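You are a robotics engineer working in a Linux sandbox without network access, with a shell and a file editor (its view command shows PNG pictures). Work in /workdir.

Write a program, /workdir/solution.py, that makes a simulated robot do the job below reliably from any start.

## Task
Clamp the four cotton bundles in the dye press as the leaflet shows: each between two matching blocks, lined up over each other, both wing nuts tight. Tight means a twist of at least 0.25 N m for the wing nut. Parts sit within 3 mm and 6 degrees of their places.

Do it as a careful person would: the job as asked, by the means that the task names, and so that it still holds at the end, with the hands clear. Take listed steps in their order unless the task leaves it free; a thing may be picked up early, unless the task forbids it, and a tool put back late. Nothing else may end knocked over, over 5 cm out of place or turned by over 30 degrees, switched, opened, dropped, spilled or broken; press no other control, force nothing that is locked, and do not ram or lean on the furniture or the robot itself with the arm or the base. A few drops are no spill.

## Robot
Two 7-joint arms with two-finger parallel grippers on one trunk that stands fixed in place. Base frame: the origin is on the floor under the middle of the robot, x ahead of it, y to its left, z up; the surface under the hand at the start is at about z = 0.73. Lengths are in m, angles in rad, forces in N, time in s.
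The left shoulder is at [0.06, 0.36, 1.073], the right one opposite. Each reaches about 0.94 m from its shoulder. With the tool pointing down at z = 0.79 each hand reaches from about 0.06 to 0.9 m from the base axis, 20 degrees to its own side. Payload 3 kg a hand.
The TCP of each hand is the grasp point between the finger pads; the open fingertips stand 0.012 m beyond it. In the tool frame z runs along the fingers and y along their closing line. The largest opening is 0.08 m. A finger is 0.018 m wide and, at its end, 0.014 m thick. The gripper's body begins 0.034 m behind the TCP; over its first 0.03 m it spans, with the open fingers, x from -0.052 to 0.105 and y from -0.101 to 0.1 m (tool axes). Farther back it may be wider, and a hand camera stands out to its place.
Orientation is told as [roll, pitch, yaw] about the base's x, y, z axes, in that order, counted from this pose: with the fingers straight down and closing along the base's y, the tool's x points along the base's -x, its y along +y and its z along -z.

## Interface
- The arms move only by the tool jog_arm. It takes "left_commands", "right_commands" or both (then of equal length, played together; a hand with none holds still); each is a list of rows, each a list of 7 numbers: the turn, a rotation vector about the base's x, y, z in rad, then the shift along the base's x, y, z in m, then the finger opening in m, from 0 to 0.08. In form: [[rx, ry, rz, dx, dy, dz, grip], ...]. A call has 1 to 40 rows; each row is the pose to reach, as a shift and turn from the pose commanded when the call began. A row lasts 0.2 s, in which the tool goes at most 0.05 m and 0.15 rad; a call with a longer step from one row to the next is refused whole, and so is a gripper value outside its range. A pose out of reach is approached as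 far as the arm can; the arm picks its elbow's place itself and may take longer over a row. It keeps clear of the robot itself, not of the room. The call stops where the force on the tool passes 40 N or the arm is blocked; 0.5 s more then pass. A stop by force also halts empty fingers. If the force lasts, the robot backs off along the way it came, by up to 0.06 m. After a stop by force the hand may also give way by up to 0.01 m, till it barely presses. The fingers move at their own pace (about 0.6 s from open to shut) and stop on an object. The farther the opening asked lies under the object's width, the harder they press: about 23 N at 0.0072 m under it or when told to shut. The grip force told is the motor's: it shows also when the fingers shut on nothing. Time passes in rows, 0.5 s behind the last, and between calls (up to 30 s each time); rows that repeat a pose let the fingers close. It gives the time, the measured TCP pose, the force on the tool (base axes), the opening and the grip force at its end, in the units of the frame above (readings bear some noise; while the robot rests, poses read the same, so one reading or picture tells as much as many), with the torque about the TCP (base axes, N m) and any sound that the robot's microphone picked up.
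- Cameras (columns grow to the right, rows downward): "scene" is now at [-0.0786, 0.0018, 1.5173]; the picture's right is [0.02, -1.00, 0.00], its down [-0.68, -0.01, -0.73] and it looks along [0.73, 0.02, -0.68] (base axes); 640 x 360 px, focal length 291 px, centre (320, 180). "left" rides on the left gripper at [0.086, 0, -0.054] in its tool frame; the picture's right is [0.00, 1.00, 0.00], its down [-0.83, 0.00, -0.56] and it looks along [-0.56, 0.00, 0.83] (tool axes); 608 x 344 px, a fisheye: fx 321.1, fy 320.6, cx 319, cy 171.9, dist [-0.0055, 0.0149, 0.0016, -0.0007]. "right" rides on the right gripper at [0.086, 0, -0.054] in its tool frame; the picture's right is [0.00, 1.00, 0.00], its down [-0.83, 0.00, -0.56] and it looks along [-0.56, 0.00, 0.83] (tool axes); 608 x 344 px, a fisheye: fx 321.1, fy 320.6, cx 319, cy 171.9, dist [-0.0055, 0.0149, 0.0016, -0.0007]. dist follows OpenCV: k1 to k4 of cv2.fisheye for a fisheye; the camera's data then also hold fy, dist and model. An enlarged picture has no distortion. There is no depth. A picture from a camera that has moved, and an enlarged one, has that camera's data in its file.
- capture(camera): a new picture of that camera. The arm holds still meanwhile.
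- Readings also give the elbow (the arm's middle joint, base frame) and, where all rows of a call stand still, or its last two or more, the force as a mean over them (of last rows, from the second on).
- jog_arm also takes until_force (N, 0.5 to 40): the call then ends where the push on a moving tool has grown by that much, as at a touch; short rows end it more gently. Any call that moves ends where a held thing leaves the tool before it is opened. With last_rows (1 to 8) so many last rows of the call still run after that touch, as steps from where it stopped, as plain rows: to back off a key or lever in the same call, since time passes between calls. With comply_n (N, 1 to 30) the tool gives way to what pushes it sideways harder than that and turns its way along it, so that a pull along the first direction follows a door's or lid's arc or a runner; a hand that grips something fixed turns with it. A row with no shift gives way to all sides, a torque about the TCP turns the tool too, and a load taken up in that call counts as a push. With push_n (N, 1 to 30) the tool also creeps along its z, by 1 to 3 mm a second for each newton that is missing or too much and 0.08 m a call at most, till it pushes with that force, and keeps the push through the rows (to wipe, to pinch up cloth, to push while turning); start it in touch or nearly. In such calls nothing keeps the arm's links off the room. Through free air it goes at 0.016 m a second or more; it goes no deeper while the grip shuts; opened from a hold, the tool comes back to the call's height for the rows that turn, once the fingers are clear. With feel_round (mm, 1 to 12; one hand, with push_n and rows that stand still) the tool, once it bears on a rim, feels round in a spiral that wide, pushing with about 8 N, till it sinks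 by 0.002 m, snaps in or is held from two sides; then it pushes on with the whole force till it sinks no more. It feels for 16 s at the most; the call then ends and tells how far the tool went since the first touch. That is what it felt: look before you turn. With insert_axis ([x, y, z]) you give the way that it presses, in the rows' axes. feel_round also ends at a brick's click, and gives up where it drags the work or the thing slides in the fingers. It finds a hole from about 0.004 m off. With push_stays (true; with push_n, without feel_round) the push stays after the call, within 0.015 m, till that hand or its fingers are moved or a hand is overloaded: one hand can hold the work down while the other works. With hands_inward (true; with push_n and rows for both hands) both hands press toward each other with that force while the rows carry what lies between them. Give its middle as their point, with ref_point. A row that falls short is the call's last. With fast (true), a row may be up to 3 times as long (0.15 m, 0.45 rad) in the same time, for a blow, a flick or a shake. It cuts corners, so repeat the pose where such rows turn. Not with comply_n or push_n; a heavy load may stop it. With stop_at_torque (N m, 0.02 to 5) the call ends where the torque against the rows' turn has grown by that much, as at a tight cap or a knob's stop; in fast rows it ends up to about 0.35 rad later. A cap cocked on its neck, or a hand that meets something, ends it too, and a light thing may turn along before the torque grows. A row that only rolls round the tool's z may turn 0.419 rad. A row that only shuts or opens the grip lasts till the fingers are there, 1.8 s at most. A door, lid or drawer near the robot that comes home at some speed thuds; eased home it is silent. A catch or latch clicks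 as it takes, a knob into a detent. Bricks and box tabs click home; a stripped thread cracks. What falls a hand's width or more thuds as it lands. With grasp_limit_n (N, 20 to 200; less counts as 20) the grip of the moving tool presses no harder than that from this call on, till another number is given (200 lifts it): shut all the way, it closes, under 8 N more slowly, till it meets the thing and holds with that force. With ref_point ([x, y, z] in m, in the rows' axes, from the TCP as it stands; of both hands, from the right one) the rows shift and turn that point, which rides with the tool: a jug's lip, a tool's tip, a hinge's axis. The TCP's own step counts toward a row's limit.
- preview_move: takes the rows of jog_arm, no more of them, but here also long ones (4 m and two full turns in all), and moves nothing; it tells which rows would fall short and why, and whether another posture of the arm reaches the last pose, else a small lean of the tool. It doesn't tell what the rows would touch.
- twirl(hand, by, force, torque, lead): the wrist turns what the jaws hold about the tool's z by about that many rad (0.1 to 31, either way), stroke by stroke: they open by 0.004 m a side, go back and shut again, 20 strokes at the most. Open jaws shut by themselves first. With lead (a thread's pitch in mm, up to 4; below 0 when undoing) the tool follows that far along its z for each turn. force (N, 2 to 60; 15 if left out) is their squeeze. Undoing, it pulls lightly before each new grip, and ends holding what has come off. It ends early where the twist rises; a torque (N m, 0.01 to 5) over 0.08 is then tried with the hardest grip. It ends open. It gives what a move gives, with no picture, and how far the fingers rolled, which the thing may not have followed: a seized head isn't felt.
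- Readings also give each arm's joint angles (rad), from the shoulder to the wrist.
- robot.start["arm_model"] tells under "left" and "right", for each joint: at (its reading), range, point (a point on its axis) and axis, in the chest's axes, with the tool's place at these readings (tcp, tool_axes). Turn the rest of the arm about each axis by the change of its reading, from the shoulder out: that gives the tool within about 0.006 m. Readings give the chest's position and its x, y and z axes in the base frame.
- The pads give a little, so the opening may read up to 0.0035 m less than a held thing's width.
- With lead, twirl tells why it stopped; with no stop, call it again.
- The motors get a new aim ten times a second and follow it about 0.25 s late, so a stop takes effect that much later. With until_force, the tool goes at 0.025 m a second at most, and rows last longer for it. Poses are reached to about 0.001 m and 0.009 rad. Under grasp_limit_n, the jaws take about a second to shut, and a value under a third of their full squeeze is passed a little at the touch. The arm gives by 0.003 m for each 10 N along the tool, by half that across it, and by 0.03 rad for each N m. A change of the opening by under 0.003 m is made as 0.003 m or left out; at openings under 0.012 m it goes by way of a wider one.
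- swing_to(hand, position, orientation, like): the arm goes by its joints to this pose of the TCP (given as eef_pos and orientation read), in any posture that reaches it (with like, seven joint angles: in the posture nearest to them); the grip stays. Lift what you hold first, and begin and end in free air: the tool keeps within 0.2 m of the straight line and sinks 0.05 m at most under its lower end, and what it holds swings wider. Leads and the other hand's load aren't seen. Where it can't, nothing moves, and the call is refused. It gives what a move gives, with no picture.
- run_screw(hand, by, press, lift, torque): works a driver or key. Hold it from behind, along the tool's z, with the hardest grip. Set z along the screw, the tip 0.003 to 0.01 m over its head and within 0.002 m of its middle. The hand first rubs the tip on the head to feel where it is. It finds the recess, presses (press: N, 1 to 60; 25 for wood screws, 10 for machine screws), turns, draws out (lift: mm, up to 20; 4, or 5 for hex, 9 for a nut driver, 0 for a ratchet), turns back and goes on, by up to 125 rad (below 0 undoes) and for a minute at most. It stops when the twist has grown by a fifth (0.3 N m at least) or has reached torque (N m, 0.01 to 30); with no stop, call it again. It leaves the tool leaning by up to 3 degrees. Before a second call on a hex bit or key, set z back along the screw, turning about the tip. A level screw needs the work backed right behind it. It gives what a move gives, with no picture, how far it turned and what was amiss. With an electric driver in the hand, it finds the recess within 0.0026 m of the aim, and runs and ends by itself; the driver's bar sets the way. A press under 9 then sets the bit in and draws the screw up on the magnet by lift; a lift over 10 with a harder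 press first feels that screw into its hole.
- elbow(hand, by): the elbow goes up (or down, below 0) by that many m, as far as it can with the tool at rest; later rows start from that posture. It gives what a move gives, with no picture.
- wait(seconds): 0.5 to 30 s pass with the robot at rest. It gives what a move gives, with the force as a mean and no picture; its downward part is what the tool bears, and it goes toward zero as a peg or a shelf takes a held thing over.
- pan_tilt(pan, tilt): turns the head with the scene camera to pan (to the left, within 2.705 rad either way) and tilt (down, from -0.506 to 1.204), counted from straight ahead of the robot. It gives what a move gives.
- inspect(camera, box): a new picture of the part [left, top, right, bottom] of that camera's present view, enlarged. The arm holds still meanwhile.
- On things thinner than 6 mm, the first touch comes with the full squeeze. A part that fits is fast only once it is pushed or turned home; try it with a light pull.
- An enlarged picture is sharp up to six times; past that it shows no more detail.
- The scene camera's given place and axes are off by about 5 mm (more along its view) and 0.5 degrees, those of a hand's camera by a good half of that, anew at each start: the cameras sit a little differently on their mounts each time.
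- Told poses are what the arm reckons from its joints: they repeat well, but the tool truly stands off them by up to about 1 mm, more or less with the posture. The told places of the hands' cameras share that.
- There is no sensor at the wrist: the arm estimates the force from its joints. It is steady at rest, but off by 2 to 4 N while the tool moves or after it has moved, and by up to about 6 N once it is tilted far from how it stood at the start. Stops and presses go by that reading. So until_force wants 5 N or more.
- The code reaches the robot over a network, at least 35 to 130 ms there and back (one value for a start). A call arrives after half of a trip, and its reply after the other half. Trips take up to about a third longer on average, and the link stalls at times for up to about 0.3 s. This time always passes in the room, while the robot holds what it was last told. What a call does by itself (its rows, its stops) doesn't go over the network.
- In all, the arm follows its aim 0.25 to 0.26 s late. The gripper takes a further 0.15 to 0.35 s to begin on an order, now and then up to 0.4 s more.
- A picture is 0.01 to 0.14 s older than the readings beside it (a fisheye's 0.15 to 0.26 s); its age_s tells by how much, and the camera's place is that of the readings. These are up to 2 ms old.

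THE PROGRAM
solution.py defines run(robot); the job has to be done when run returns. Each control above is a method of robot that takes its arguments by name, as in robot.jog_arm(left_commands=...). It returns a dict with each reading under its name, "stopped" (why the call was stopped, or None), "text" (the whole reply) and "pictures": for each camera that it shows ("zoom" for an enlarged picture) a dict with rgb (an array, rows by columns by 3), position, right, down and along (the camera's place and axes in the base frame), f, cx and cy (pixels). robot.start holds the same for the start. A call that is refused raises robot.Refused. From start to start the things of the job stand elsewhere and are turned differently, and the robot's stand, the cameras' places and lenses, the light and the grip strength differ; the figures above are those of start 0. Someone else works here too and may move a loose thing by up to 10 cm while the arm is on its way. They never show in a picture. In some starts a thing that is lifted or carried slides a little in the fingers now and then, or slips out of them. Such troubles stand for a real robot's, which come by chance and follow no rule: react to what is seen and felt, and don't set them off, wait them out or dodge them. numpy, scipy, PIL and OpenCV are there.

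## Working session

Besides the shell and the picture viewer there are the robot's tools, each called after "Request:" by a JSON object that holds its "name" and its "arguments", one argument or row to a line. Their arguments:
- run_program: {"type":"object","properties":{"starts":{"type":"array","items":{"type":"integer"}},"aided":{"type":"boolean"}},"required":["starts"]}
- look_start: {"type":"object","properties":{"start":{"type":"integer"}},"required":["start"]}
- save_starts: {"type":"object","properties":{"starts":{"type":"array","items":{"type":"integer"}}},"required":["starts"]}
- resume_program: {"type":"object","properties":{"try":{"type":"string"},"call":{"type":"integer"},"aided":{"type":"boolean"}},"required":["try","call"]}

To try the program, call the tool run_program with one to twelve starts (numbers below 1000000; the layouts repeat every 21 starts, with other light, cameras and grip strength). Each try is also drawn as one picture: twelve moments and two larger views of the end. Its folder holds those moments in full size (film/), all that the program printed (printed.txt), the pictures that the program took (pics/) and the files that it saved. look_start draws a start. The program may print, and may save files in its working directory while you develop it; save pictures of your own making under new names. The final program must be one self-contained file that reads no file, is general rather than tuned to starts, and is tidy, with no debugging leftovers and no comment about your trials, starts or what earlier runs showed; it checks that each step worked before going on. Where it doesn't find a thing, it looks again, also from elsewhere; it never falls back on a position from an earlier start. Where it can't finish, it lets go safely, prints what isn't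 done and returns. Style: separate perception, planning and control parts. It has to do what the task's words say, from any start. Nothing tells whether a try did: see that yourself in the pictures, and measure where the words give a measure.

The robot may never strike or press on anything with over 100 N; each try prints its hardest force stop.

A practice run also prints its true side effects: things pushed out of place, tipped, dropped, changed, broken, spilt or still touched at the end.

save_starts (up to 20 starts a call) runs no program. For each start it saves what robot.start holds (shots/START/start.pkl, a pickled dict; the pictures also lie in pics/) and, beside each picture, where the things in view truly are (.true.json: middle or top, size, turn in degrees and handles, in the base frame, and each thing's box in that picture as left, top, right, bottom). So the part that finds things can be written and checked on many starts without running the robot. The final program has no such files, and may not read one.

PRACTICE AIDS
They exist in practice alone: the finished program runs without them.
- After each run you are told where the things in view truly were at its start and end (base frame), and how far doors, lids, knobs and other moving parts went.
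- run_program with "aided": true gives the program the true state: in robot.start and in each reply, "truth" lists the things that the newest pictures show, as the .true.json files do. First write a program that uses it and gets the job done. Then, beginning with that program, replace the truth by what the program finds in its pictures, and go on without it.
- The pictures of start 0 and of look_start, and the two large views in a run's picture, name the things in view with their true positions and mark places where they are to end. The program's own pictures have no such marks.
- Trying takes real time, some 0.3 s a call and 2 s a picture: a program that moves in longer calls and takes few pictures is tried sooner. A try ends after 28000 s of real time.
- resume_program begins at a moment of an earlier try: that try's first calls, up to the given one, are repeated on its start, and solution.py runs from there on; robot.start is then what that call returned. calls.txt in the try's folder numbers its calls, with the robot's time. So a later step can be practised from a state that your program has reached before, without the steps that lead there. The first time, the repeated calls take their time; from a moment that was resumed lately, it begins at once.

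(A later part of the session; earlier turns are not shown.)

```bash
cd /workdir && cat src/30_planning.py
```

```text
# ======================================================================================
# Planning
# ======================================================================================

UPPER_ARM, FOREARM, WRIST_OFFSET, TOOL_LENGTH = 0.3266, 0.3928, 0.088, 0.207
EASY_STRETCH, FULL_STRETCH = 0.695, 0.711
WRIST_MIDDLE, WRIST_RANGE = 0.785, 3.0  # the last 0.14 rad of that range come from the elbow
OVER_RODS = MAT_Z + ROD_TOP + 0.04
HOVER = 0.04
CLEARANCE = 0.003
SPARE_OPENING = 0.01
HOOK_DEPTH = 0.004
TRAILS = (0.35, 0.2, 0.7)  # how far behind the hook a dragged plank pivots: likely, at least, at most
WALK_COST = 3  # moving the press is as much work as moving this many parts
PARKED_JOINTS = (-0.53, -0.33, 0.0, 2.68, 0.0, 0.78, -0.83)


def shoulder(hand):
    return np.array([0.06, 0.36 * SIDE[hand], 1.073])


def bearing(hand, point):
    x, y = point[:2] - shoulder(hand)[:2]
    return np.arctan2(y, x)


def tool_pose(position, yaw, lean=(0, 0, 0)):
    """The tool pointing down at that yaw, then leant by a level rotation vector."""
    return pose(position, turn=lean) @ pose(yaw=yaw) @ DOWN


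def middle_yaw(hand, point):
    """The tool's yaw at that point when the wrist is in the middle of its range."""
    return bearing(hand, point) - SIDE[hand] * WRIST_MIDDLE


def yaw_and_lean(hand, tool):
    """The reverse of tool_pose, with the yaw counted so that it lies in the wrist's range."""
    middle = middle_yaw(hand, tool[:3, 3])
    yaw = middle + wrap(yaw_of(tool @ DOWN) - middle)
    return yaw, turn_of(tool @ DOWN @ pose(yaw=-yaw))


def posture(hand, tool):
    """With the elbow up: the wrist's distance from the shoulder, its roll off the middle, its bend."""
    axis, root = tool[:3, 2], shoulder(hand)
    flange, elbow = tool[:3, 3] - TOOL_LENGTH * axis, root
    for _ in range(3):
        ahead = unit(flange - elbow - axis * (axis @ (flange - elbow)))
        wrist = flange - WRIST_OFFSET * ahead
        stretch, line = norm(wrist - root), unit(wrist - root)
        along = min(UPPER_ARM, (stretch ** 2 + UPPER_ARM ** 2 - FOREARM ** 2) / (2 * stretch))
        elbow = root + along * line + np.sqrt(max(0, UPPER_ARM ** 2 - along ** 2)) * unit(UP - line * line[2])
    roll = np.arctan2(-ahead @ tool[:3, 1], -ahead @ tool[:3, 0])
    forearm = unit(wrist - elbow)
    return stretch, wrap(roll + SIDE[hand] * WRIST_MIDDLE), np.arctan2(forearm @ ahead, forearm @ axis)


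def strain(hand, tool):
    """How near a pose is to the arm's limits: 0 where it is easy, infinite where it is out of reach."""
    stretch, roll, bend = posture(hand, tool)
    if not (0.25 < stretch < FULL_STRETCH and abs(roll) < WRIST_RANGE and bend > 0.1):
        return np.inf
    return 40 * max(0, stretch - EASY_STRETCH) + max(0, abs(roll) - 2.7)


def reaches(hand, point):
    return posture(hand, tool_pose(point, 0))[0] < (EASY_STRETCH + FULL_STRETCH) / 2


def outstretched(hand, point, yaw):
    """Tool poses at the point, first upright, then with the fingers pointing more and more along that yaw."""
    return [tool_pose(point, yaw - SIDE[hand] * turn) @ pose(turn=(0, lean, 0)) for turn, lean in
            [(0, 0), (np.pi / 2, 0), (-np.pi / 2, 0)] + [(np.pi, lean) for lean in np.arange(0, 0.95, 0.1)]]


def parking(hand):
    return tool_pose((0.40, 0.56 * SIDE[hand], 0.98), -0.3 * SIDE[hand])


def lookout(hand, point, turn, height=0.32, slant=0.45):
    """A tool pose in reach whose camera sees the point from that high, turned that far off the arm's line."""
    tool = tool_pose((0, 0, 0), bearing(hand, point) - SIDE[hand] * turn)
    tool[:3, 3] = point - apply(tool, CAMERA_AT + height * np.array([-np.tan(slant), 0, 1]))
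    while posture(hand, tool)[0] > EASY_STRETCH:
        tool[:2, 3] -= 0.01 * heading(bearing(hand, tool[:3, 3]))
    return tool


def nearer_hand(point):
    return min(HANDS, key=lambda hand: norm(point - shoulder(hand)))


def hand_gap(tool, opening, surroundings):
    """How far the hand is from its surroundings; the fingertips may come nearer end on."""
    limits = np.array(finger_boxes(opening) + list(HAND_BOXES))
    limits[:, 2] = np.minimum(limits[:, 2], FINGER_TIP - CLEARANCE - 0.001)
    middles, halves = limits.mean(2), np.ptp(limits, axis=2) / 2
    corners = apply(tool, middles[:, None] + halves[:, None] * grid(*[(-1, 1)] * 3)).reshape(-1, 3)
    x, y, z = points = apply(inv(tool), surroundings.points).T
    points = points[:, (np.abs(x) < 0.15) & (np.abs(y) < 0.15) & (z < 0.03)]
    gaps = np.maximum.reduce([np.abs(points[axis] - middles[:, axis, None]) - halves[:, axis, None] for axis in range(3)])
    return min(surroundings.gap(corners), gaps.min(initial=1))


def between(hand, poses, step, turn_step):
    """Tool poses in short steps from the first of the poses through the others."""
    path = []
    for start, end in zip(poses, poses[1:]):
        (yaw0, lean0), (yaw1, lean1) = yaw_and_lean(hand, start), yaw_and_lean(hand, end)
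        shift = end[:3, 3] - start[:3, 3]
        turn = abs(yaw1 - yaw0) + 1.8 * norm(lean1 - lean0)
        count = int(np.ceil(max(norm(shift) / step, turn / turn_step, 1)))
        path += [tool_pose(start[:3, 3] + s * shift, yaw0 + s * (yaw1 - yaw0), lean0 + s * (lean1 - lean0))
                 for s in np.arange(1, count + 1) / count]
    return path


def route(hand, start, end, opening, load, surroundings):
    """Waypoints from start to end, as low as they can be with the hand and its load well clear."""
    def is_clear(tool):
        room = min(0.015, 0.002 + 0.3 * min(norm((tool - other)[:2, 3]) for other in (start, end)))
        return hand_gap(tool, opening, surroundings) > room and (
            load is None or load.kind.shape.gap(apply(inv(tool @ load.pose), surroundings.points)) > room)

    lowest = max(start[2, 3], end[2, 3])
    for z in np.r_[np.arange(lowest, OVER_RODS + 0.03, 0.02), max(lowest, OVER_RODS + 0.05)]:
        level = [at_height(start, z), at_height(end, z)]
        if all(map(is_clear, between(hand, level, 0.015, 0.1))):
            break
    return level + [end]


def clearing_height(part, press):
    """How far a part is lifted before it is carried; one that sits on the rods has to leave them."""
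    rods = apply(inv(part.pose) @ press, [[x, 0, part.pose[2, 3] - MAT_Z] for x in (-ROD_X, ROD_X)])
    if part.kind in ON_RODS and part.kind.shape.gap(rods) < 0.003:
        return max(0.02, MAT_Z + ROD_TOP + 0.018 - part.pose[2, 3])
    return HOVER


def viewing_height(kind):
    """How far over its grip the hand's camera sees the whole of a part."""
    return max(HOVER, 0.7 * kind.radius)


def entry_height(step):
    """How far over its place a part meets the rods' tips or the rim of its pocket."""
    return ROD_TOP - step.pose[2, 3] if step.kind in ON_RODS else POCKET_DEPTH


def landmark_of(step):
    """The body, in the frame of the press, that a small part has to fit on or into; None if it only lies."""
    if step.kind in (WASHER, NUT):
        return ROD_TIP, pose((step.pose[0, 3], 0, 0))
    holders = [Part(BASE, EYE)] + [other for other in STEPS if other.kind is BOARD]
    return next((holder.body for holder in holders if holder.pose[2, 3] < step.pose[2, 3]
                 < holder.pose[2, 3] + holder.kind.height), None)


# ---- Gripping and moving parts

@dataclass
class Hold:
    """A way for a hand to hold a part that lies at a pose."""
    hand: str
    grip: Grip
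    pose: np.ndarray
    cost: float

    @property
    def tool(self):
        return self.pose @ self.grip.tool

    @property
    def opening(self):
        return self.grip.width + SPARE_OPENING


def holds(part, surroundings, hands, grips):
    """The holds on a part that are in reach and leave the open hand clear; deep, firm ones cost least."""
    found = []
    for frame, grip in product([unrolled(part.pose) @ turn for turn in part.kind.turns()], grips):
        tool = frame @ grip.tool
        if tilt_of(tool @ DOWN) > 1.1:
            continue
        able = [Hold(hand, grip, frame, strain(hand, tool) + 20 * grip.tool[2, 3] + (not grip.is_firm))
                for hand in hands]
        able = [hold for hold in able if hold.cost < np.inf]
        gap = hand_gap(tool, able[0].opening, surroundings) if able else 0
        if gap >= CLEARANCE:
            found += [replace(hold, cost=hold.cost + 300 * max(0, 0.004 - gap)) for hold in able]
    return found


def firm_grips(part):
    return [grip for grip in part.kind.grips if grip.is_firm and tilt_of(part.pose) < 0.01]


def useful_grips(part):
    """The grips with which a part can be fitted into the press, stood upright or laid flat."""
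    if is_on_side(part.pose):
        return [grip for grip in part.kind.grips if (part.kind.tipping @ grip.tool)[2, 0] > 0.7]
    return firm_grips(part) or part.kind.grips


@dataclass
class Transfer:
    part: Part
    take: Hold
    put: Hold
    step: Part = None  # the leaflet's step that it does, if any

    @property
    def cost(self):
        turn = yaw_and_lean(self.take.hand, self.take.tool)[0] - yaw_and_lean(self.put.hand, self.put.tool)[0]
        return self.take.cost + self.put.cost + 0.2 * abs(turn) + norm((self.take.pose - self.put.pose)[:3, 3])


def best_transfer(parts, goals, bench, firm=True):
    """The cheapest way to bring one of the parts to one of the goal poses in one go, or None."""
    transfers = []
    for part in parts:
        surroundings = bench.without(part).surroundings()
        takes = holds(part, surroundings, HANDS, firm_grips(part) if firm else part.kind.grips)
        hands, grips = {take.hand for take in takes}, {take.grip for take in takes}
        puts = [hold for goal in goals for hold in holds(Part(part.kind, goal), surroundings, hands, grips)]
        transfers += [Transfer(part, take, put) for take, put in product(takes, puts)
                      if take.hand == put.hand and take.grip is put.grip]
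    return min(transfers, key=lambda transfer: transfer.cost, default=None)


def goal_poses(step, press):
    """The poses that a step allows; a nut can be set on at any turn."""
    return swivelled(press @ step.pose, np.arange(6 if step.kind is NUT else 1) * np.pi / 6)


def free_spots(part, bench, taken):
    """Spots clear of the outlines taken; first those that are near, roomy and away from the table's edge."""
    radius = min(part.kind.radius, 0.05)
    local = grid(*[np.linspace(-far, far, round(far / 0.004)) for far in WORK_SIZE / 2 - radius - 0.004])
    past = box_gap(local, MAT_SIZE / 2)
    local = np.c_[local, -MAT_THICKNESS * (past > 0)][np.abs(past - 0.005) > radius + 0.008]
    spots = apply(bench.mat, local)
    room = np.min([outline_gaps(spots, outline) for outline in taken], 0) - radius
    costs = (norm(spots - part.middle, axis=1) + 40 * np.maximum(0, 0.03 - room)
             + 10 * np.maximum(0, 0.06 - local[:, 0] - MAT_SIZE[0] / 2) + 8 * np.maximum(0, spots[:, 0] - 0.75))
    spots = spots[[index for index in np.argsort(costs) if room[index] > 0.01]]
    while len(spots):
        yield spots[0]
        spots = spots[norm(spots - spots[0], axis=1) > 0.025]
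    for step in bench.stack:
        if step.kind is BAR and not is_on_side(part.pose):
            yield apply(bench.press @ step.pose, UP * BAR.height)


def best_move(part, bench, suits, attitude, release, keep_clear=()):
    """A transfer to a free spot where the part, let go in one attitude and resting in another, suits; or None."""
    kind, others = part.kind, [bench.base, *bench.without(part).loose]
    taken = [other.footprint for other in others] + list(keep_clear)
    hands = {hold.hand for hold in holds(part, bench.without(part).surroundings(), HANDS, kind.grips)}
    yaws = np.arange(0, 2 * np.pi / (1 if is_on_side(part.pose) else kind.folds) - 0.01, np.pi / 6)

    def is_free(rest):
        past = past_mat(bench.mat, with_z(rest.footprint, 0))
        return rest.pose[2, 3] > MAT_Z + BASE_TOP or not (
            past.min() < 0 < past.max() or in_the_way(taken, [rest], 0.009) or in_the_way([rest.footprint], others, 0.009))

    for spot in free_spots(part, bench, taken):
        if any(reaches(hand, spot + UP * FINGER_TIP) for hand in hands):
            rests = [Part(kind, pose(spot, yaw) @ attitude) for yaw in yaws]
            goals = [rest.pose @ inv(attitude) @ release for rest in rests if is_free(rest) and suits(rest)]
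            transfer = goals and best_transfer([part], goals, bench, firm=False)
            if transfer:
                return transfer
    return None


def settled(frame, mat):
    """Where a part comes to rest that is let go at that pose."""
    if is_on_side(frame) or tilt_of(frame) < 0.01:
        return frame
    return at_height(levelled(frame), MAT_Z if past_mat(mat, frame[:3, 3]) < 0 else TABLE_Z)


def best_relay(part, goals, bench):
    """A move after which the part stands upright and can be brought to one of the goals in one go."""
    release = part.kind.tipping if is_on_side(part.pose) else EYE
    return best_move(part, bench, lambda rest: best_transfer([rest], goals, bench.without(part)), EYE, release)


def best_righting(part, bench):
    """A move after which a part that lies on its side stands upright."""
    return is_on_side(part.pose) and best_move(
        part, bench, lambda rest: stays_handy(rest, bench.without(part)), EYE, part.kind.tipping)


def stays_handy(part, bench):
    """Whether a part can still be gripped when its turn comes and the press is that much fuller."""
    turn = max(index for index, step in enumerate(STEPS) if step.kind is part.kind)
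    others = [other for other in bench.without(part).loose if other.kind in [step.kind for step in STEPS[turn:]]]
    return bool(holds(part, replace(bench, stack=STEPS[:turn], loose=others).surroundings(), HANDS, useful_grips(part)))


def best_stowing(part, bench, keep_clear=(), press=None):
    """A move out of the way, to where the part stays handy with the press at that pose."""
    later = replace(bench.without(part), press=bench.press if press is None else press)
    attitude = part.kind.lying if is_on_side(part.pose) else EYE
    return best_move(part, bench, lambda rest: stays_handy(rest, later), attitude, attitude, keep_clear)


def in_the_way(outlines, parts, margin):
    middles = np.array([part.middle for part in parts]).reshape(-1, 3)
    gaps = np.transpose([outline_gaps(middles, outline) for outline in outlines])
    return [part for part, row in zip(parts, gaps) if any(
        gap < 1.2 * part.kind.radius + margin and part.gap(outline) < margin for outline, gap in zip(outlines, row))]


# ---- Dragging a plank that is too far off to be gripped

@dataclass
class Drag:
    """A corner of the shut fingers hooks into a plank's hole and pulls it along; the path is the tool's."""
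    part: Part
    hand: str
    path: list
    swept: list
    blockers: list


def hook_pose(hand, hole, side):
    """The tool pose with that corner of the shut fingers at the hole, leaning no more than it has to."""
    corner = np.array([-FINGER_WIDTH / 2, side * 0.0125, FINGER_TIP])
    upright = tool_pose(hole, bearing(hand, hole) + np.pi)
    tools = [upright @ pose(turn=(0, lean, 0)) @ pose(yaw=side * 0.28 / lean) @ pose(-corner)
             for lean in np.linspace(0.45, 0.78, 12)]
    return min(tools, key=lambda tool: strain(hand, tool) + 1.5 * tilt_of(tool @ DOWN))


def trailing(frame, end, way, trail):
    """The poses of a plank whose hole is pulled along the way, while it swings about a point that far behind."""
    hole, pivot = apply(frame, [(end * ROD_X, 0, 0), (end * (ROD_X - trail), 0, 0)])
    for spot in np.linspace(hole, hole + way, 2 + int(norm(way) / 0.02)):
        ahead = unit(spot - pivot)
        pivot = spot - trail * ahead
        yield pose(spot - ROD_X * ahead, np.arctan2(end * ahead[1], end * ahead[0]))


def drag_of(part, end, way, bench):
    """The drag by the hole at that end; None if it is out of reach or something fixed is in the way."""
    fixed, hole = replace(bench, loose=[]).surroundings(), apply(part.pose, (end * ROD_X, 0, part.kind.height))
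    swept = [Part(part.kind, frame).footprint for trail in TRAILS for frame in trailing(part.pose, end, way, trail)]
    if in_the_way(swept[1:], [bench.base], 0.003):
        return None
    hand = nearer_hand(hole)
    for side in (-SIDE[hand], SIDE[hand]):
        path = [raised(hook_pose(hand, spot, side), -HOOK_DEPTH) for spot in np.linspace(hole, hole + way, 8)]
        if all(strain(hand, tool) < np.inf and hand_gap(tool, 0, fixed) > CLEARANCE for tool in path):
            points = np.concatenate([apply(tool, HAND_POINTS) for tool in path])
            swept.append(hull(points[points[:, 2] < MAT_Z + NUT.height + 0.005]))
            return Drag(part, hand, path, swept, in_the_way(swept, bench.without(part).loose, 0.007))
    return None


def best_drag(part, bench):
    """The shortest drag, past the fewest other parts, after which a plank can be gripped with ease."""
    fixed = replace(bench, loose=[]).surroundings()

    def is_handy(frame):
        rest = Part(part.kind, frame)
        return (past_mat(bench.mat, apply(frame, [(-ROD_X, 0, 0), (ROD_X, 0, 0)])).max() < -0.01
                and any(strain(hold.hand, hold.tool) == 0 for hold in holds(rest, fixed, HANDS, firm_grips(rest))))

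    drags = []
    for end, yaw in product((-1, 1), yaw_of(bench.mat) + np.arange(-5, 6) * np.pi / 12):
        ways = (with_z(-length * heading(yaw), 0) for length in np.arange(0.03, 0.3, 0.01))
        way = next((way for way in ways if is_handy([*trailing(part.pose, end, way, TRAILS[0])][-1])), None)
        drags.append(way is not None and drag_of(part, end, way, bench))
    return min(filter(None, drags), default=None,
               key=lambda drag: norm((drag.path[-1] - drag.path[0])[:3, 3]) + 0.02 * len(drag.blockers))


# ---- Walking the press into reach

@dataclass
class Stride:
    """One end of the press is lifted by its rod, pulled, swung about the other end and pulled again."""
    end: int
    first_pull: float
    yaw: float
    last_pull: float

    def poses(self, press):
        def pulled(frame, length):
            return [frame @ pose((self.end * way, 0, 0)) for way in np.linspace(0, length, 2 + int(length / 0.04))]

        path = pulled(press, self.first_pull)
        heel, swing = apply(path[-1], (-self.end * BASE_SIZE[0] / 2, 0, 0)), wrap(self.yaw - yaw_of(press))
        path += [swung(path[-1], heel, angle) for angle in np.linspace(0, swing, 2 + int(abs(swing) / 0.1))[1:]]
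        return path + pulled(path[-1], self.last_pull)[1:]

    def tool_path(self, press):
        """The hand that can do it with the least lean, and its poses; None if neither can."""
        rod = apply(press, (self.end * ROD_X, 0, ROD_TOP - 0.014))
        options = [(tilt_of(tool @ DOWN) + posture(hand, tool)[0], hand, tool)
                   for hand in HANDS for tool in outstretched(hand, rod, bearing(hand, rod))]
        for _, hand, tool in sorted(options, key=lambda option: option[0]):
            path = [frame @ inv(press) @ tool for frame in self.poses(press)]
            if all(strain(hand, frame) < 0.4 for frame in path):
                return hand, path
        return None


@dataclass
class Walk:
    goal: np.ndarray
    strides: list
    swept: list
    blockers: list
    cost: float


def walk_of(strides, bench):
    """The walk that the strides make; None if they are out of reach or swing the press off the mat."""
    paths = [[bench.press]]
    for stride in strides:
        paths.append(stride.poses(paths[-1][-1]))
    swept = [apply(frame, with_z(BASE.outline, 0))[:, :2] for path in paths for frame in path]
    overhang = past_mat(bench.mat, with_z(swept, 0))
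    if overhang.max() > overhang[0].max(initial=0) + 0.01 or not all(
            stride.tool_path(path[-1]) for stride, path in zip(strides, paths)):
        return None
    blockers = in_the_way(swept, bench.loose, 0.007)
    effort = sum(1 + 40 * part.kind.radius for part in blockers) + 4 * norm(np.diff(swept, axis=0), axis=2).max(1).sum()
    return Walk(paths[-1][-1], strides, swept, blockers, WALK_COST + effort)


def stride_pairs(press, goal):
    """The ways to bring the press to the goal in two strides."""
    length = BASE_SIZE[0]
    for end, overshoot in product((-1, 1), np.arange(0, 0.13, 0.02)):
        way = apply(inv(press) @ goal, (end * (length / 2 + overshoot), 0, 0)) * end + (length / 2, 0, 0)
        swing = np.arcsin(np.clip(way[1] / length, -1, 1))
        pull = way[0] - length * np.cos(swing)
        if abs(way[1]) < length and pull > -0.003:
            yield [Stride(end, max(0, pull), yaw_of(press) + swing, 0), Stride(-end, 0, yaw_of(goal), overshoot)]


def awkwardness(press, bench):
    """How many parts would have to be passed from hand to hand with the press there; infinite if out of reach."""
    total = 0
    for step in bench.to_do:
        place = apply(press @ step.pose, UP * FINGER_TIP)
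        putters = {hand for hand in HANDS if reaches(hand, place)}
        takers = {hand for hand in HANDS for part in bench.loose if part.kind is step.kind
                  and (SIDE[hand] * part.middle[1] > 0 or reaches(hand, part.middle))}
        if not putters or (takers and not putters & takers):
            total += 1 if putters and step.kind not in PLANKS else np.inf
    return total


def crowding(press, bench):
    """About how many parts would lie too near the press there to be gripped."""
    middles = apply(inv(press), np.reshape([part.middle for part in bench.loose], (-1, 3)))
    return np.clip(1 - box_gap(middles[:, :2], BASE_SIZE / 2) / 0.07, 0, 1).sum()


def best_walk(bench):
    """The walk that brings the press to where it saves the most work; None where it is best left."""
    best, least = None, awkwardness(bench.press, bench)
    if least <= WALK_COST:
        return None
    goals = [pose((x, y, MAT_Z), yaw) for x, y, yaw in
             grid(np.arange(0.6, 0.765, 0.01), np.arange(-0.06, 0.065, 0.015), (-np.pi / 2, np.pi / 2))]
    goals = [goal for goal in goals if past_mat(bench.mat, apply(goal, with_z(BASE.outline, 0))).max() < 0.005]
    costs = [10 * awkwardness(goal, bench) + crowding(goal, bench) + 5 * norm((goal - bench.press)[:3, 3])
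             for goal in goals]
    for cost, goal in sorted(zip(costs, goals), key=lambda entry: entry[0])[:40]:
        for strides in stride_pairs(bench.press, goal) if cost + WALK_COST + 1 < least else ():
            walk = walk_of(strides, bench)
            if walk and cost + walk.cost < least:
                best, least = walk, cost + walk.cost
    return best if least < np.inf else best_approach(bench)


def best_approach(bench):
    """Where two strides don't suffice: the single one that brings the farther rod nearest."""
    def remoteness(walk):
        rods = apply(walk.goal, [[x, 0, ROD_TOP] for x in (-ROD_X, ROD_X)])
        return max(norm(rod - shoulder(nearer_hand(rod))) for rod in rods) + 0.003 * walk.cost

    walks = (walk_of([Stride(end, pull, yaw_of(bench.press) + swing, pull)], bench)
             for end, pull, swing in product((-1, 1), np.arange(0.01, 0.075, 0.01), np.arange(-0.8, 0.9, 0.2)))
    return min(filter(None, walks), key=remoteness, default=None)


# ---- What to do next

def stowings(parts, bench, keep_clear=(), press=None):
    return (best_stowing(part, bench, keep_clear, press) for part in parts)


def draggings(parts, bench):
    for drag in filter(None, (best_drag(part, bench) for part in parts if part.kind in PLANKS)):
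        yield from stowings(drag.blockers, bench, drag.swept)
        yield None if drag.blockers else drag


def options(bench):
    """What could be done toward the leaflet's next step, the best first; None for what isn't possible."""
    step, strays = bench.to_do[0], in_the_way([bench.base.footprint], bench.loose, 1e-6)
    yield from stowings([part for part in strays if part.kind is not step.kind], bench)

    walk = best_walk(bench)
    later = replace(bench, press=walk.goal) if walk else bench
    cramped = [part for part in bench.loose if not stays_handy(part, later)]
    if walk:
        yield from stowings(walk.blockers + cramped, bench, walk.swept, walk.goal)
        yield from draggings(walk.blockers, bench)
        yield walk
    yield from stowings([part for part in cramped if part.kind is not step.kind], bench)

    parts = [part for part in bench.loose if part.kind is step.kind]
    parts, goals = [part for part in parts if part in strays] or parts, goal_poses(step, bench.press)
    transfer = best_transfer(parts, goals, bench)
    yield transfer and replace(transfer, step=step)
    yield from (best_relay(part, goals, bench) for part in parts)
    yield from (best_righting(part, bench) for part in parts)
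    yield from stowings([part for part in parts if part in cramped or 0.01 < tilt_of(part.pose) < 1.2], bench)
    yield from draggings(parts, bench)


def next_action(bench):
    return next(filter(None, options(bench)), None)


# ---- Turning the nuts

def plan_stroke(hand, nut):
    """The tool pose on a nut's hub, and how far the wrist can turn clockwise from there: half a turn at most."""
    hub = nut[:3, 3] + UP * (FINGER_TIP + 0.0035)
    middle = middle_yaw(hand, hub)
    roll = 1 + wrap(yaw_of(nut) - HUB_FLAT - middle - 1, np.pi)
    return tool_pose(hub, middle + roll), min(np.pi, roll + 2.3)
```

```bash
cd /workdir && cat src/10_parts.py
```

```text
# ======================================================================================
# Models of the parts and of the hand
# ======================================================================================

TABLE_Z = 0.73
MAT_THICKNESS = 0.009
MAT_Z = TABLE_Z + MAT_THICKNESS
MAT_SIZE = np.array([0.36, 0.90])
WORK_SIZE = MAT_SIZE + [0, 0.24]  # the mat and a strip of the table on either side

BASE_SIZE = np.array([0.26, 0.09])
BASE_TOP = 0.026
ROD_X, ROD_TOP, ROD_RADIUS = 0.108, 0.157, 0.004
POCKET_X, POCKET_DEPTH, POCKET_PLAY = 0.042, 0.005, 0.0008
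THREAD_PITCH = 0.00125
HUB_HEIGHT, HUB_RADIUS = 0.011, 0.0085
HUB_FLAT = np.pi / 8  # the fingers settle on a nut's hub at this angle off square to its wings
WING = np.array([[0.007, 0.0019], [0.0158, 0.0051], [0.0208, 0.019], [0.015, 0.0218], [0.0075, 0.0109]])
WING_TIP = WING[2]
ON_SIDE = pose(turn=(np.pi / 2, 0, 0))
NUT_ROLLS = (0, -0.29, 0.29)  # a nut on its side may roll till a wing touches down

HANDS = ("left", "right")
SIDE = {"left": 1, "right": -1}
FINGER_TIP, FINGER_WIDTH = 0.012, 0.018
MAX_OPENING = 0.08
CAMERA_AT = np.array([0.086, 0.0, -0.054])


@dataclass(eq=False)
class Grip:
    tool: np.ndarray  # the tool's pose in the part's frame
    width: float
    is_firm: bool = True  # good enough to fit the part into the press, not just to move it


@dataclass(eq=False)
class Kind:
    name: str
    shape: Shape
    outline: np.ndarray
    height: float
    folds: int  # in how many turns about its axis it looks the same
    grips: list
    lying: np.ndarray = None  # its pose when it lies on its side
    tipping: np.ndarray = None  # a pose from which it tips upright when it is let go

    @property
    def radius(self):
        return norm(self.outline, axis=1).max()

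    def turns(self):
        return [pose(yaw=2 * np.pi * k / self.folds) for k in range(self.folds)]


def top_grips(width, tips_at, yaws=(0,), aside=0.0, back=0.0):
    """Grips from above, at yaw 0 across the part's y, the fingertips that far over its underside."""
    return [Grip(pose((0, aside, tips_at + FINGER_TIP), yaw) @ DOWN @ pose((-back, 0, 0)), width) for yaw in yaws]


def leaning(grips, lean=0.38):
    """The same grips leant both ways about their closing line, to reach farther or past an obstacle."""
    height = 0.0007 + FINGER_TIP * np.cos(lean) + FINGER_WIDTH / 2 * np.sin(lean)
    return [Grip(at_height(grip.tool @ pose(turn=(0, way * lean, 0)) @ pose((0, 0, -0.007)), height), grip.width, False)
            for grip in grips for way in (-1, 1)]


def side_grips(width, spot, axis_height, yaws=(np.pi / 2, -np.pi / 2)):
    """Grips on a part that lies on its side, at that spot of its axis; at yaw 0 they close along it."""
    return [Grip(pose(UP * spot) @ inv(ON_SIDE) @ grip.tool, width, False)
            for grip in top_grips(width, 0.0003 - axis_height, yaws)]


def on_edge(foot, lean, height):
    """The pose of a part that leans over the edge of its foot."""
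    return pose((0, -foot, height), turn=(lean, 0, 0)) @ pose((0, foot, 0))


def is_on_side(frame):
    return abs(tilt_of(frame) - np.pi / 2) < 0.35


def unrolled(frame):
    """A part that lies on its side, turned about its own axis till its x is level."""
    return frame @ pose(yaw=wrap(-np.arctan2(frame[2, 0], frame[2, 1]), np.pi) * is_on_side(frame))


def block_kind(name, outline, folds):
    low, high = outline[:, 1].min(), outline[:, 1].max()
    deep, shallow = (top_grips(high - low, tips_at, (0, np.pi)[:1 + folds % 2], aside=(high + low) / 2)
                     for tips_at in (0.002, POCKET_DEPTH + 0.0008))
    shape = Shape(0.002, fuzz=0.00025, is_round=folds > 6).prism(outline, 0, 0.014, rounding=0.0002)
    return Kind(name, shape, outline, 0.014, folds, deep + shallow + leaning(deep))


def board_kind(name, height, pockets):
    outline = rectangle(0.26, 0.056)
    shape = Shape(0.003).prism(outline, 0, height)
    for rim in pockets + [polygon(0.0047, 12) + [x, 0] for x in (-ROD_X, ROD_X)]:
        shape.rim(rim, height)
    return Kind(name, shape, outline, height, 1 if pockets else 2, top_grips(0.056, 0.002, (0, np.pi), back=0.010))


def rod_shape(low, step, corners):
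    """A rod from that height up to its chamfered tip."""
    shape = Shape(step, is_round=True).prism(polygon(ROD_RADIUS, corners), low, ROD_TOP - 0.0015, ends=False)
    return shape.rim(polygon(0.003, corners), ROD_TOP)


def base_kind():
    outline = rectangle(*BASE_SIZE)
    shape = Shape(0.003).prism(outline, 0.008, BASE_TOP - 0.0002).prism(outline, 0, 0.008, edges=False)
    shape.rim(polygon(0.024 + POCKET_PLAY / np.cos(np.pi / 6), 6) + [POCKET_X, 0], BASE_TOP)
    shape.rim(cut_triangle(0.0162 + POCKET_PLAY, 0.024 + POCKET_PLAY) - [POCKET_X, 0], BASE_TOP)
    for x in (-ROD_X, ROD_X):
        shape.join(rod_shape(BASE_TOP, 0.006, 12), pose((x, 0, 0)))
    return Kind("press base", shape, outline, BASE_TOP, 1, [])


def washer_kind():
    outline = polygon(0.013, 40)
    shape = Shape(0.0015, is_round=True).prism(outline, 0, 0.008).rim(polygon(0.0045, 20), 0.008)
    grips = top_grips(0.026, 0.0006)
    grips += leaning(grips) + side_grips(0.026, 0.004, 0.01)
    return Kind("washer", shape, outline, 0.008, 24, grips, pose((0, 0.004, 0.013)) @ ON_SIDE, on_edge(0.013, 0.9, 0.002))


def nut_kind():
    bore = polygon(0.0044, 12)
    shape = Shape(0.0015).prism(polygon(HUB_RADIUS, 28), 0, HUB_HEIGHT)
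    shape.rim(bore, HUB_HEIGHT).rim(bore, 0, -UP)
    for yaw in (0, np.pi):
        shape.prism(WING, -0.0017, 0.0017, pose(yaw=yaw) @ ON_SIDE)
    outline = rectangle(2 * WING_TIP[0], 2 * HUB_RADIUS)
    grips = top_grips(2 * HUB_RADIUS, 0.001, (-HUB_FLAT, HUB_FLAT))
    grips += [replace(grip, is_firm=False) for grip in top_grips(2 * WING_TIP[0], 0.009, (np.pi / 2,))]
    grips += leaning(grips[:2]) + side_grips(2 * WING_TIP[0], WING_TIP[1] + 0.001, 0.0078)
    grips += side_grips(0.0145, 0.0075, 0.0078, (0, np.pi))
    lying = pose((0, HUB_HEIGHT, 0.0078)) @ ON_SIDE
    return Kind("wing nut", shape, outline, WING[:, 1].max(), 2, grips, lying, on_edge(HUB_RADIUS, 0.57, 0.008))


def bundle_kind():
    outline = rectangle(0.056, 0.056)
    shape = Shape(0.002, fuzz=0.0005).prism(outline, 0, 0.0184, rounding=0.0003)
    grips = top_grips(0.056, 0.004)
    return Kind("cotton bundle", shape, outline, 0.019, 4, grips + leaning(grips))


TRIANGLE = block_kind("triangle block", cut_triangle(0.0162, 0.024), 3)
HEXAGON = block_kind("hexagon block", polygon(0.024, 6), 6)
SQUARE = block_kind("square block", rectangle(0.038, 0.038), 4)
ROUND = block_kind("round block", polygon(0.021, 48), 24)
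BLOCKS = (TRIANGLE, HEXAGON, SQUARE, ROUND)
BOARD = board_kind("middle board", 0.012, [rectangle(*[0.038 + 2 * POCKET_PLAY] * 2) + [POCKET_X, 0],
                                           polygon(0.021 + POCKET_PLAY, 40) - [POCKET_X, 0]])
BAR = board_kind("clamp bar", 0.014, [])
BASE, BUNDLE, WASHER, NUT = base_kind(), bundle_kind(), washer_kind(), nut_kind()
MAT = Shape(0.01).prism(rectangle(*MAT_SIZE), -MAT_THICKNESS, 0, edges=False).rim(rectangle(*MAT_SIZE), 0)
ROD_TIP = rod_shape(ROD_TOP - 0.011, 0.0007, 28)
TABLE = Shape(0).box((-1, 1), (-1, 1), (-0.1, -MAT_THICKNESS))
BACKDROP = joined([(Shape(0).box((0, 1), (-1, 1), (0, 1)), pose((0.2, 0, 0), turn=(0, 0.35, 0)))])  # the leaflet's room
PLANKS = (BOARD, BAR)
ON_RODS = (BOARD, BAR, WASHER, NUT)


@dataclass(eq=False)
class Part:
    kind: Kind
    pose: np.ndarray

    @property
    def body(self):
        return self.kind.shape, self.pose

    @property
    def middle(self):
        return apply(self.pose, UP * self.kind.height / 2)

    @property
    def bottom(self):
        return apply(self.pose, self.kind.shape.points)[:, 2].min()

    @property
    def top(self):
        return apply(self.pose, self.kind.shape.points)[:, 2].max()

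    @property
    def footprint(self):
        return hull(apply(self.pose, np.concatenate(self.kind.shape.corners)))

    def gap(self, outline):
        return outline_gaps(apply(self.pose, self.kind.shape.points[::3]), outline).min()


@dataclass(eq=False)
class Load(Part):
    """A part in the fingers. Its pose, and the pose that the camera made of it, are in the tool's frame."""
    seeming: np.ndarray = None
    taken_at: np.ndarray = None  # the tool's pose when it gripped the part

    def tool_for(self, goal, height):
        """The tool pose that brings the part that high over the goal."""
        return raised(goal @ inv(self.pose), height)


def leaflet():
    """The parts in the leaflet's order, each with its place in the frame of the press base."""
    steps, z = [], BASE_TOP
    for blocks, cover in (((TRIANGLE, HEXAGON), BOARD), ((ROUND, SQUARE), BAR)):
        z -= POCKET_DEPTH
        for pair in (blocks, (BUNDLE, BUNDLE), blocks):
            steps += [Part(kind, pose((x, 0, z))) for kind, x in zip(pair, (-POCKET_X, POCKET_X))]
            z += pair[0].height
        steps.append(Part(cover, pose((0, 0, z))))
        z += cover.height
    for kind in (WASHER, NUT):
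        steps += [Part(kind, pose((x, 0, z))) for x in (-ROD_X, ROD_X)]
        z += kind.height
    return steps


STEPS = leaflet()


def past_mat(mat, points):
    """How far points lie beyond the edge of the mat; below 0 on it."""
    return box_gap(apply(inv(mat), points)[..., :2], MAT_SIZE / 2)


@cache
def press_shape(steps):
    return joined([(BASE.shape, EYE)] + [step.body for step in steps])


@dataclass
class Bench:
    """What is known of the things on the table."""
    mat: np.ndarray = None
    press: np.ndarray = None
    stack: list = field(default_factory=list)  # the steps that are done
    loose: list = field(default_factory=list)

    @property
    def to_do(self):
        return [step for step in STEPS if step not in self.stack]

    @property
    def missing(self):
        """How many parts of each kind are neither in the press nor known to lie about."""
        if self.press is None:
            return Counter([BASE])
        return Counter(step.kind for step in self.to_do) - Counter(part.kind for part in self.loose)

    @property
    def tops(self):
        """The steps that are done and that no later one covers."""
        def covers(upper, lower):
            way = (upper.pose - lower.pose)[:3, 3]
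            return way[2] > 0 and abs(way[0]) < upper.kind.radius

        return [step for step in self.stack if not any(covers(other, step) for other in self.stack)]

    @property
    def base(self):
        return Part(BASE, self.press)

    @property
    def press_body(self):
        return press_shape(tuple(self.stack)), self.press

    def placed(self, step):
        return Part(step.kind, self.press @ step.pose)

    def add(self, part):
        if part.kind is BASE:
            self.press = part.pose
        elif all(norm(part.middle - other.middle) > 0.015 for other in self.loose + list(map(self.placed, self.stack))):
            self.loose.append(part)

    def without(self, *parts):
        return replace(self, loose=[part for part in self.loose if part not in parts],
                       stack=[step for step in self.stack if step not in parts])

    def bodies(self):
        return [self.press_body] + [part.body for part in self.loose] if self.press is not None else []

    def surroundings(self):
        return joined([(shape, self.mat) for shape in (TABLE, MAT, BACKDROP)] + self.bodies())


def finger_boxes(opening):
    """Limits along the tool's x, y and z of boxes that enclose the fingers."""
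    sections = (((-0.009, 0.009), (0, 0.0148), (-0.006, FINGER_TIP)),
                ((-0.010, 0.010), (0.007, 0.021), (-0.016, -0.006)),
                ((-0.011, 0.011), (0.007, 0.027), (-0.036, -0.016)))
    return [(x, side * (opening / 2 + np.array(y)), z) for side in (-1, 1) for x, y, z in sections]


HAND_BOXES = (((-0.023, 0.023), (-0.102, 0.102), (-0.064, -0.034)),   # palm
              ((-0.033, 0.033), (-0.104, 0.104), (-0.105, -0.064)),   # gripper body
              ((-0.054, -0.023), (-0.040, 0.040), (-0.105, -0.034)),  # bracket
              ((0.068, 0.105), (-0.020, 0.020), (-0.100, -0.034)),    # camera
              ((0.020, 0.080), (-0.012, 0.012), (-0.110, -0.062)),    # camera arm
              ((-0.048, 0.090), (-0.050, 0.050), (-0.165, -0.105)),   # flange
              ((-0.060, 0.130), (-0.130, 0.130), (-0.270, -0.165)))   # wrist
HAND_POINTS = np.concatenate([grid(*(np.linspace(*limits, 7) for limits in box)) for box in [*finger_boxes(0), *HAND_BOXES]])


def hand_shape(opening):
    """The parts of the hand that hide things from a camera."""
    shape = Shape(0.001)
    for limits in finger_boxes(opening) + list(HAND_BOXES[:3]):
        shape.box(*limits)
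    return shape


def pad_shape(opening):
    """The edges of the finger pads that show in the hand's own camera."""
    shape = Shape(0.001)
    front = [[0.00875, 0.003, 0.0102], [0.00875, 0.0095, 0.0102], [0.00875, 0.0095, -0.00545],
             [0.00875, 0.003, -0.00545]]
    top = [[0.00875, 0.0081, -0.0058], [-0.0076, 0.0079, -0.006], [-0.0076, 0.003, -0.006]]
    for side in (-1, 1):
        for line in (front, top):
            corners = (np.array(line) + [0, opening / 2, 0]) * [1, side, 1]
            for start, end in zip(corners, corners[1:]):
                shape.edge(start, end, [unit(CAMERA_AT)] * 2)
    return shape
```

```bash
cd /workdir && cat dev/rec.py dev/t_full.py dev/t_x.py dev/ed.py build.sh; sed -n 1,80p dev/replay.py; ls runs | tail -12
```

```text
# ---- dev: recorder
import pickle, time, traceback, gzip
FROM=None; STOP=lambda job:False; job=None
class Halt(BaseException): pass
class Rec:
    def __init__(s, robot):
        s.r=robot; s.start=robot.start; s.Refused=robot.Refused; s.n=0; s.f=open('rec.pkl','wb'); pickle.dump(dict(robot.start),s.f); s.truth=robot.start.get('truth')
    def __getattr__(s,name):
        def f(**kw):
            s.n+=1
            try: r=getattr(s.r,name)(**kw)
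            except s.Refused as e:
                pickle.dump((name,kw,str(e)),s.f); raise
            o=dict(r)
            o['pictures']={c:{**p,'rgb':cv2.imencode('.png',p['rgb'],[cv2.IMWRITE_PNG_COMPRESSION,1])[1]} for c,p in r['pictures'].items()}
            pickle.dump((name,kw,o),s.f); s.f.flush()
            if r.get('truth'): s.truth=r['truth']
            x=[l for l in r.get('text','').split('\n') if 'sound' in l.lower() or 'heard' in l.lower()]
            if r.get('stopped') or x: log('stop',str(r.get('stopped'))[:160],*x)
            return r
        return f
def main(robot):
    global job
    job=restore(robot,FROM) if FROM else Fitter(robot)
    try: print('RESULT',work(job),len(job.bench.stack))
    except Halt: print('halted at',len(job.bench.stack))
    else: job.clear_hands()
LOGF=None
def run(robot):
    global LOGF
    LOGF=open('log.txt','w')
    try: main(Rec(robot))
    except Exception: print(traceback.format_exc()[-900:]); raise SystemExit(1)
    finally: print('cpu %d'%time.process_time())
def _f(v):
    if isinstance(v,(float,np.floating)): return '%.1f'%(v*1000) if abs(v)<0.05 else '%.2f'%v
    if isinstance(v,np.ndarray): return '['+' '.join('%.1f'%x for x in v.ravel())+']'
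    P=lambda T:'(%.3f %.3f %.3f y%d t%d)'%(*T[:3,3],np.degrees(yaw_of(T)),np.degrees(tilt_of(T)))
    if isinstance(v,Transfer): return f"{'MOUNT %d'%STEPS.index(v.step) if v.step else 'MOVE'} {v.part.kind.name} {v.take.hand} g{v.part.kind.grips.index(v.take.grip)} {P(v.take.pose)}->{P(v.put.pose)}"
    if isinstance(v,Drag): return f'DRAG {v.part.kind.name} {v.hand} {P(v.path[0]@DOWN)}->{P(v.path[-1]@DOWN)}'
    if isinstance(v,Walk): return f'WALK {P(v.goal)} '+' '.join('%d:%.3f,%.2f,%.3f'%(s.end,s.first_pull,s.yaw,s.last_pull) for s in v.strides)
    return str(v)[:200]
def log(*a):
    if a[0]=='STATE':
        save(a[1])
        if STOP(a[1]): raise Halt()
        return
    if len(a)==3 and isinstance(a[1],Fit):
        f,e=a[1],a[2]; a=(a[0],'%.2f/%d'%(f.support,f.shown),(f.pose-e)[:3,3]*1000,np.degrees(turn_of(f.pose@inv(e))))
    print('%d'%(job.link.robot.n if job else 0),' '.join(_f(v) for v in a),file=LOGF,flush=True)
def dump_state(job):
    b=job.bench; P=lambda ps:[(p.kind.name,p.pose) for p in ps]
    return dict(mat=b.mat,press=b.press,stack=[STEPS.index(s) for s in b.stack],loose=P(b.loose),offs=job.link.offsets,corr=job.eyes.corrections,mounts=job.eyes.mounts,
        lenses={c:{**l,'rgb':np.zeros(l['rgb'].shape,np.uint8)} for c,l in job.eyes.lenses.items()},
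        arms={h:(a.aim,a.opening) for h,a in job.arms.items()})
KINDS=BLOCKS+(BOARD,BAR,BUNDLE,WASHER,NUT)
def save(job):
    pickle.dump(dump_state(job),gzip.open('state_%d.pkl'%job.link.robot.n,'wb'))
def restore(robot,path):
    d=pickle.load(gzip.open(path,'rb')); K={k.name:k for k in KINDS}; P=lambda ps:[Part(K[n],T) for n,T in ps]
    robot.start=dict(robot.start); robot.start['pictures']=d['lenses']
    job=Fitter(robot); job.bench=Bench(d['mat'],d['press'],[STEPS[i] for i in d['stack']],P(d['loose']))
    job.eyes.corrections,job.eyes.mounts,job.link.offsets=d['corr'],d['mounts'],d['offs']; job.eyes.are_calibrated=True
    for h,(aim,op) in d['arms'].items():
        a=job.arms[h]; a.aim,a.opening=aim,op
        if norm((a.aim-a.tool)[:3,3])>0.0015: a.aim=a.tool
    return job
MOST_SETBACKS=3
MOST_SETBACKS=2
FROM='/workdir/runs/031_start2/state_289.pkl'
STOP=lambda job:len(job.bench.stack)>=7
def sub(s,a,b):
    assert a in s,a
    return s.replace(a,b)
class F:
    def __init__(s,n):
        import glob
        s.p=glob.glob('/workdir/src/%s*'%n)[0] if '/' not in n else n
    def __enter__(s): s.s=open(s.p).read(); return s
    def __call__(s,a,b):
        assert s.s.count(a)==1,(s.s.count(a),a); s.s=s.s.replace(a,b)
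    def span(s,a,b,new):
        i=s.s.index(a); j=s.s.index(b,i) if b else len(s.s); s.s=s.s[:i]+new+s.s[j:]
    def __exit__(s,e,*a):
        if e is None: open(s.p,'w').write(s.s)
#!/bin/bash
cd /workdir
if [ -n "$1" ]; then cat src/*.py dev/rec.py "$@" > solution.py; else cat src/*.py | grep -v '^ *log(' > solution.py; fi
python3 -c "import solution"
"""offline replay of a recorded run: R=Replay('runs/009_start4'); S.main(R)"""
import sys, pickle, cv2, numpy as np
sys.path.insert(0,'/workdir'); sys.path.insert(0,'/workdir/dev')
import solution as S
from sheet import sheet
class End(BaseException): pass
def load(folder):
    f=open(folder+'/rec.pkl','rb'); start=pickle.load(f); log=[]
    while True:
        try: log.append(pickle.load(f))
        except Exception: break
    return start,log
def decode(o):
    o=dict(o); o['pictures']={c:{**p,'rgb':cv2.imdecode(p['rgb'],1)} for c,p in o['pictures'].items()}; return o
class Replay:
    class Refused(Exception): pass
    def __init__(s,folder,stop=None,strict=False):
        s.start,s.log=load(folder); s.n=0; s.stop=stop; s.strict=strict; s.truth=s.start.get('truth')
    def __getattr__(s,name):
        def f(**kw):
            if s.n>=len(s.log) or s.n==s.stop: raise End('end of log')
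            n,k,o=s.log[s.n]
            if n!=name or k.get('camera')!=kw.get('camera'): raise End(f'diverged at {s.n+1}: {name} vs {n}')
            if 'box' in k and np.abs(np.array(k['box'])-kw['box']).max()>12: print('box differs at',s.n+1,k['box'],kw['box'])
            s.n+=1
            if isinstance(o,str): raise s.Refused(o)
            if o.get('truth'): s.truth=o['truth']
            return decode(o)
        return f
def draw(view,bodies,hiders=(),scale=1,colour=(255,0,255),img=None,label=None):
    if img is None:
        img=np.ascontiguousarray(np.clip(view.rgb,0,255).astype(np.uint8)[:,:,::-1])
        if scale!=1: img=cv2.resize(img,None,fx=scale,fy=scale,interpolation=cv2.INTER_CUBIC)
    for shape,T in bodies:
        _,px,_=view.outline(shape,T,hiders)
        for u in px: cv2.circle(img,tuple(np.round(((u+.5)*scale-.5)*16).astype(int).tolist()),12,colour,-1,cv2.LINE_AA,4)
    if label: cv2.putText(img,label,(4,16),0,0.55,(0,255,255),1,cv2.LINE_AA)
    return img
CALLS=[]
def spy():
    """record every locate() call: (view, shape, guesses, fit, hiders)"""
    orig,oref,depth=S.locate,S.refine,[0]
    def note(e):
        CALLS.append(e)
        if getattr(S,'job',None): MARKS.setdefault(S.job.link.robot.n,[]).append(e)
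    def locate(view,shape,guesses,span,*a,**k):
        depth[0]+=1; fit=orig(view,shape,guesses,span,*a,**k); depth[0]-=1
        note((view,shape,guesses,fit,k.get('hiders',a[1] if len(a)>1 else ()))); return fit
    def refine(view,shape,start,reach,*a,**k):
        fit=oref(view,shape,start,reach,*a,**k)
        if not depth[0]: note((view,shape,[start],fit,k.get('hiders',a[1] if len(a)>1 else ())))
        return fit
    S.locate=locate; S.refine=refine
def lenient():
    """replay with changed code: the aim follows the recorded tool pose"""
    of=S.Arm.follow
    def follow(s,poses,**k):
        r=of(s,poses,**k); s.aim=s.tool
        return None if r and 'fell short of its aim' in r else r
    S.Arm.follow=follow
def state(folder,n):
    R=Replay(folder); job=S.restore(R,f'{folder}/state_{n}.pkl'); S.job=job; R.n=n
    for _,_,o in R.log[:n]:
        if not isinstance(o,str): job.link.readings.update(o)
    return job
np.set_printoptions(precision=4,suppress=True,linewidth=200)
MARKS={}
def rerun(folder,stop=None,quiet=False):
    """replay a run with the present code; MARKS[n] lists the locate calls made after call n"""
    lenient(); spy(); S.save=lambda j:None; R=Replay(folder,stop)
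    if quiet: S.log=lambda *a:None
    try: S.main(R)
    except BaseException as e: print('END',repr(e),R.n)
    return R
def show(ns,cols=3,scale=0.7):
    ims=[]
    for n in ns:
        im=None
        for (v,sh,g,f,h),c in zip(MARKS[n],((255,0,255),(0,255,255),(255,255,0),(0,0,255))): im=draw(v,[(sh,f.pose)],h,img=im,colour=c,label=str(n))
        ims.append(im)
031_start8
032_start2
033_start2
034_start2
035_start1
035_start23
035_start29
035_start3
035_start4
035_start6
035_start7
035_start9
```

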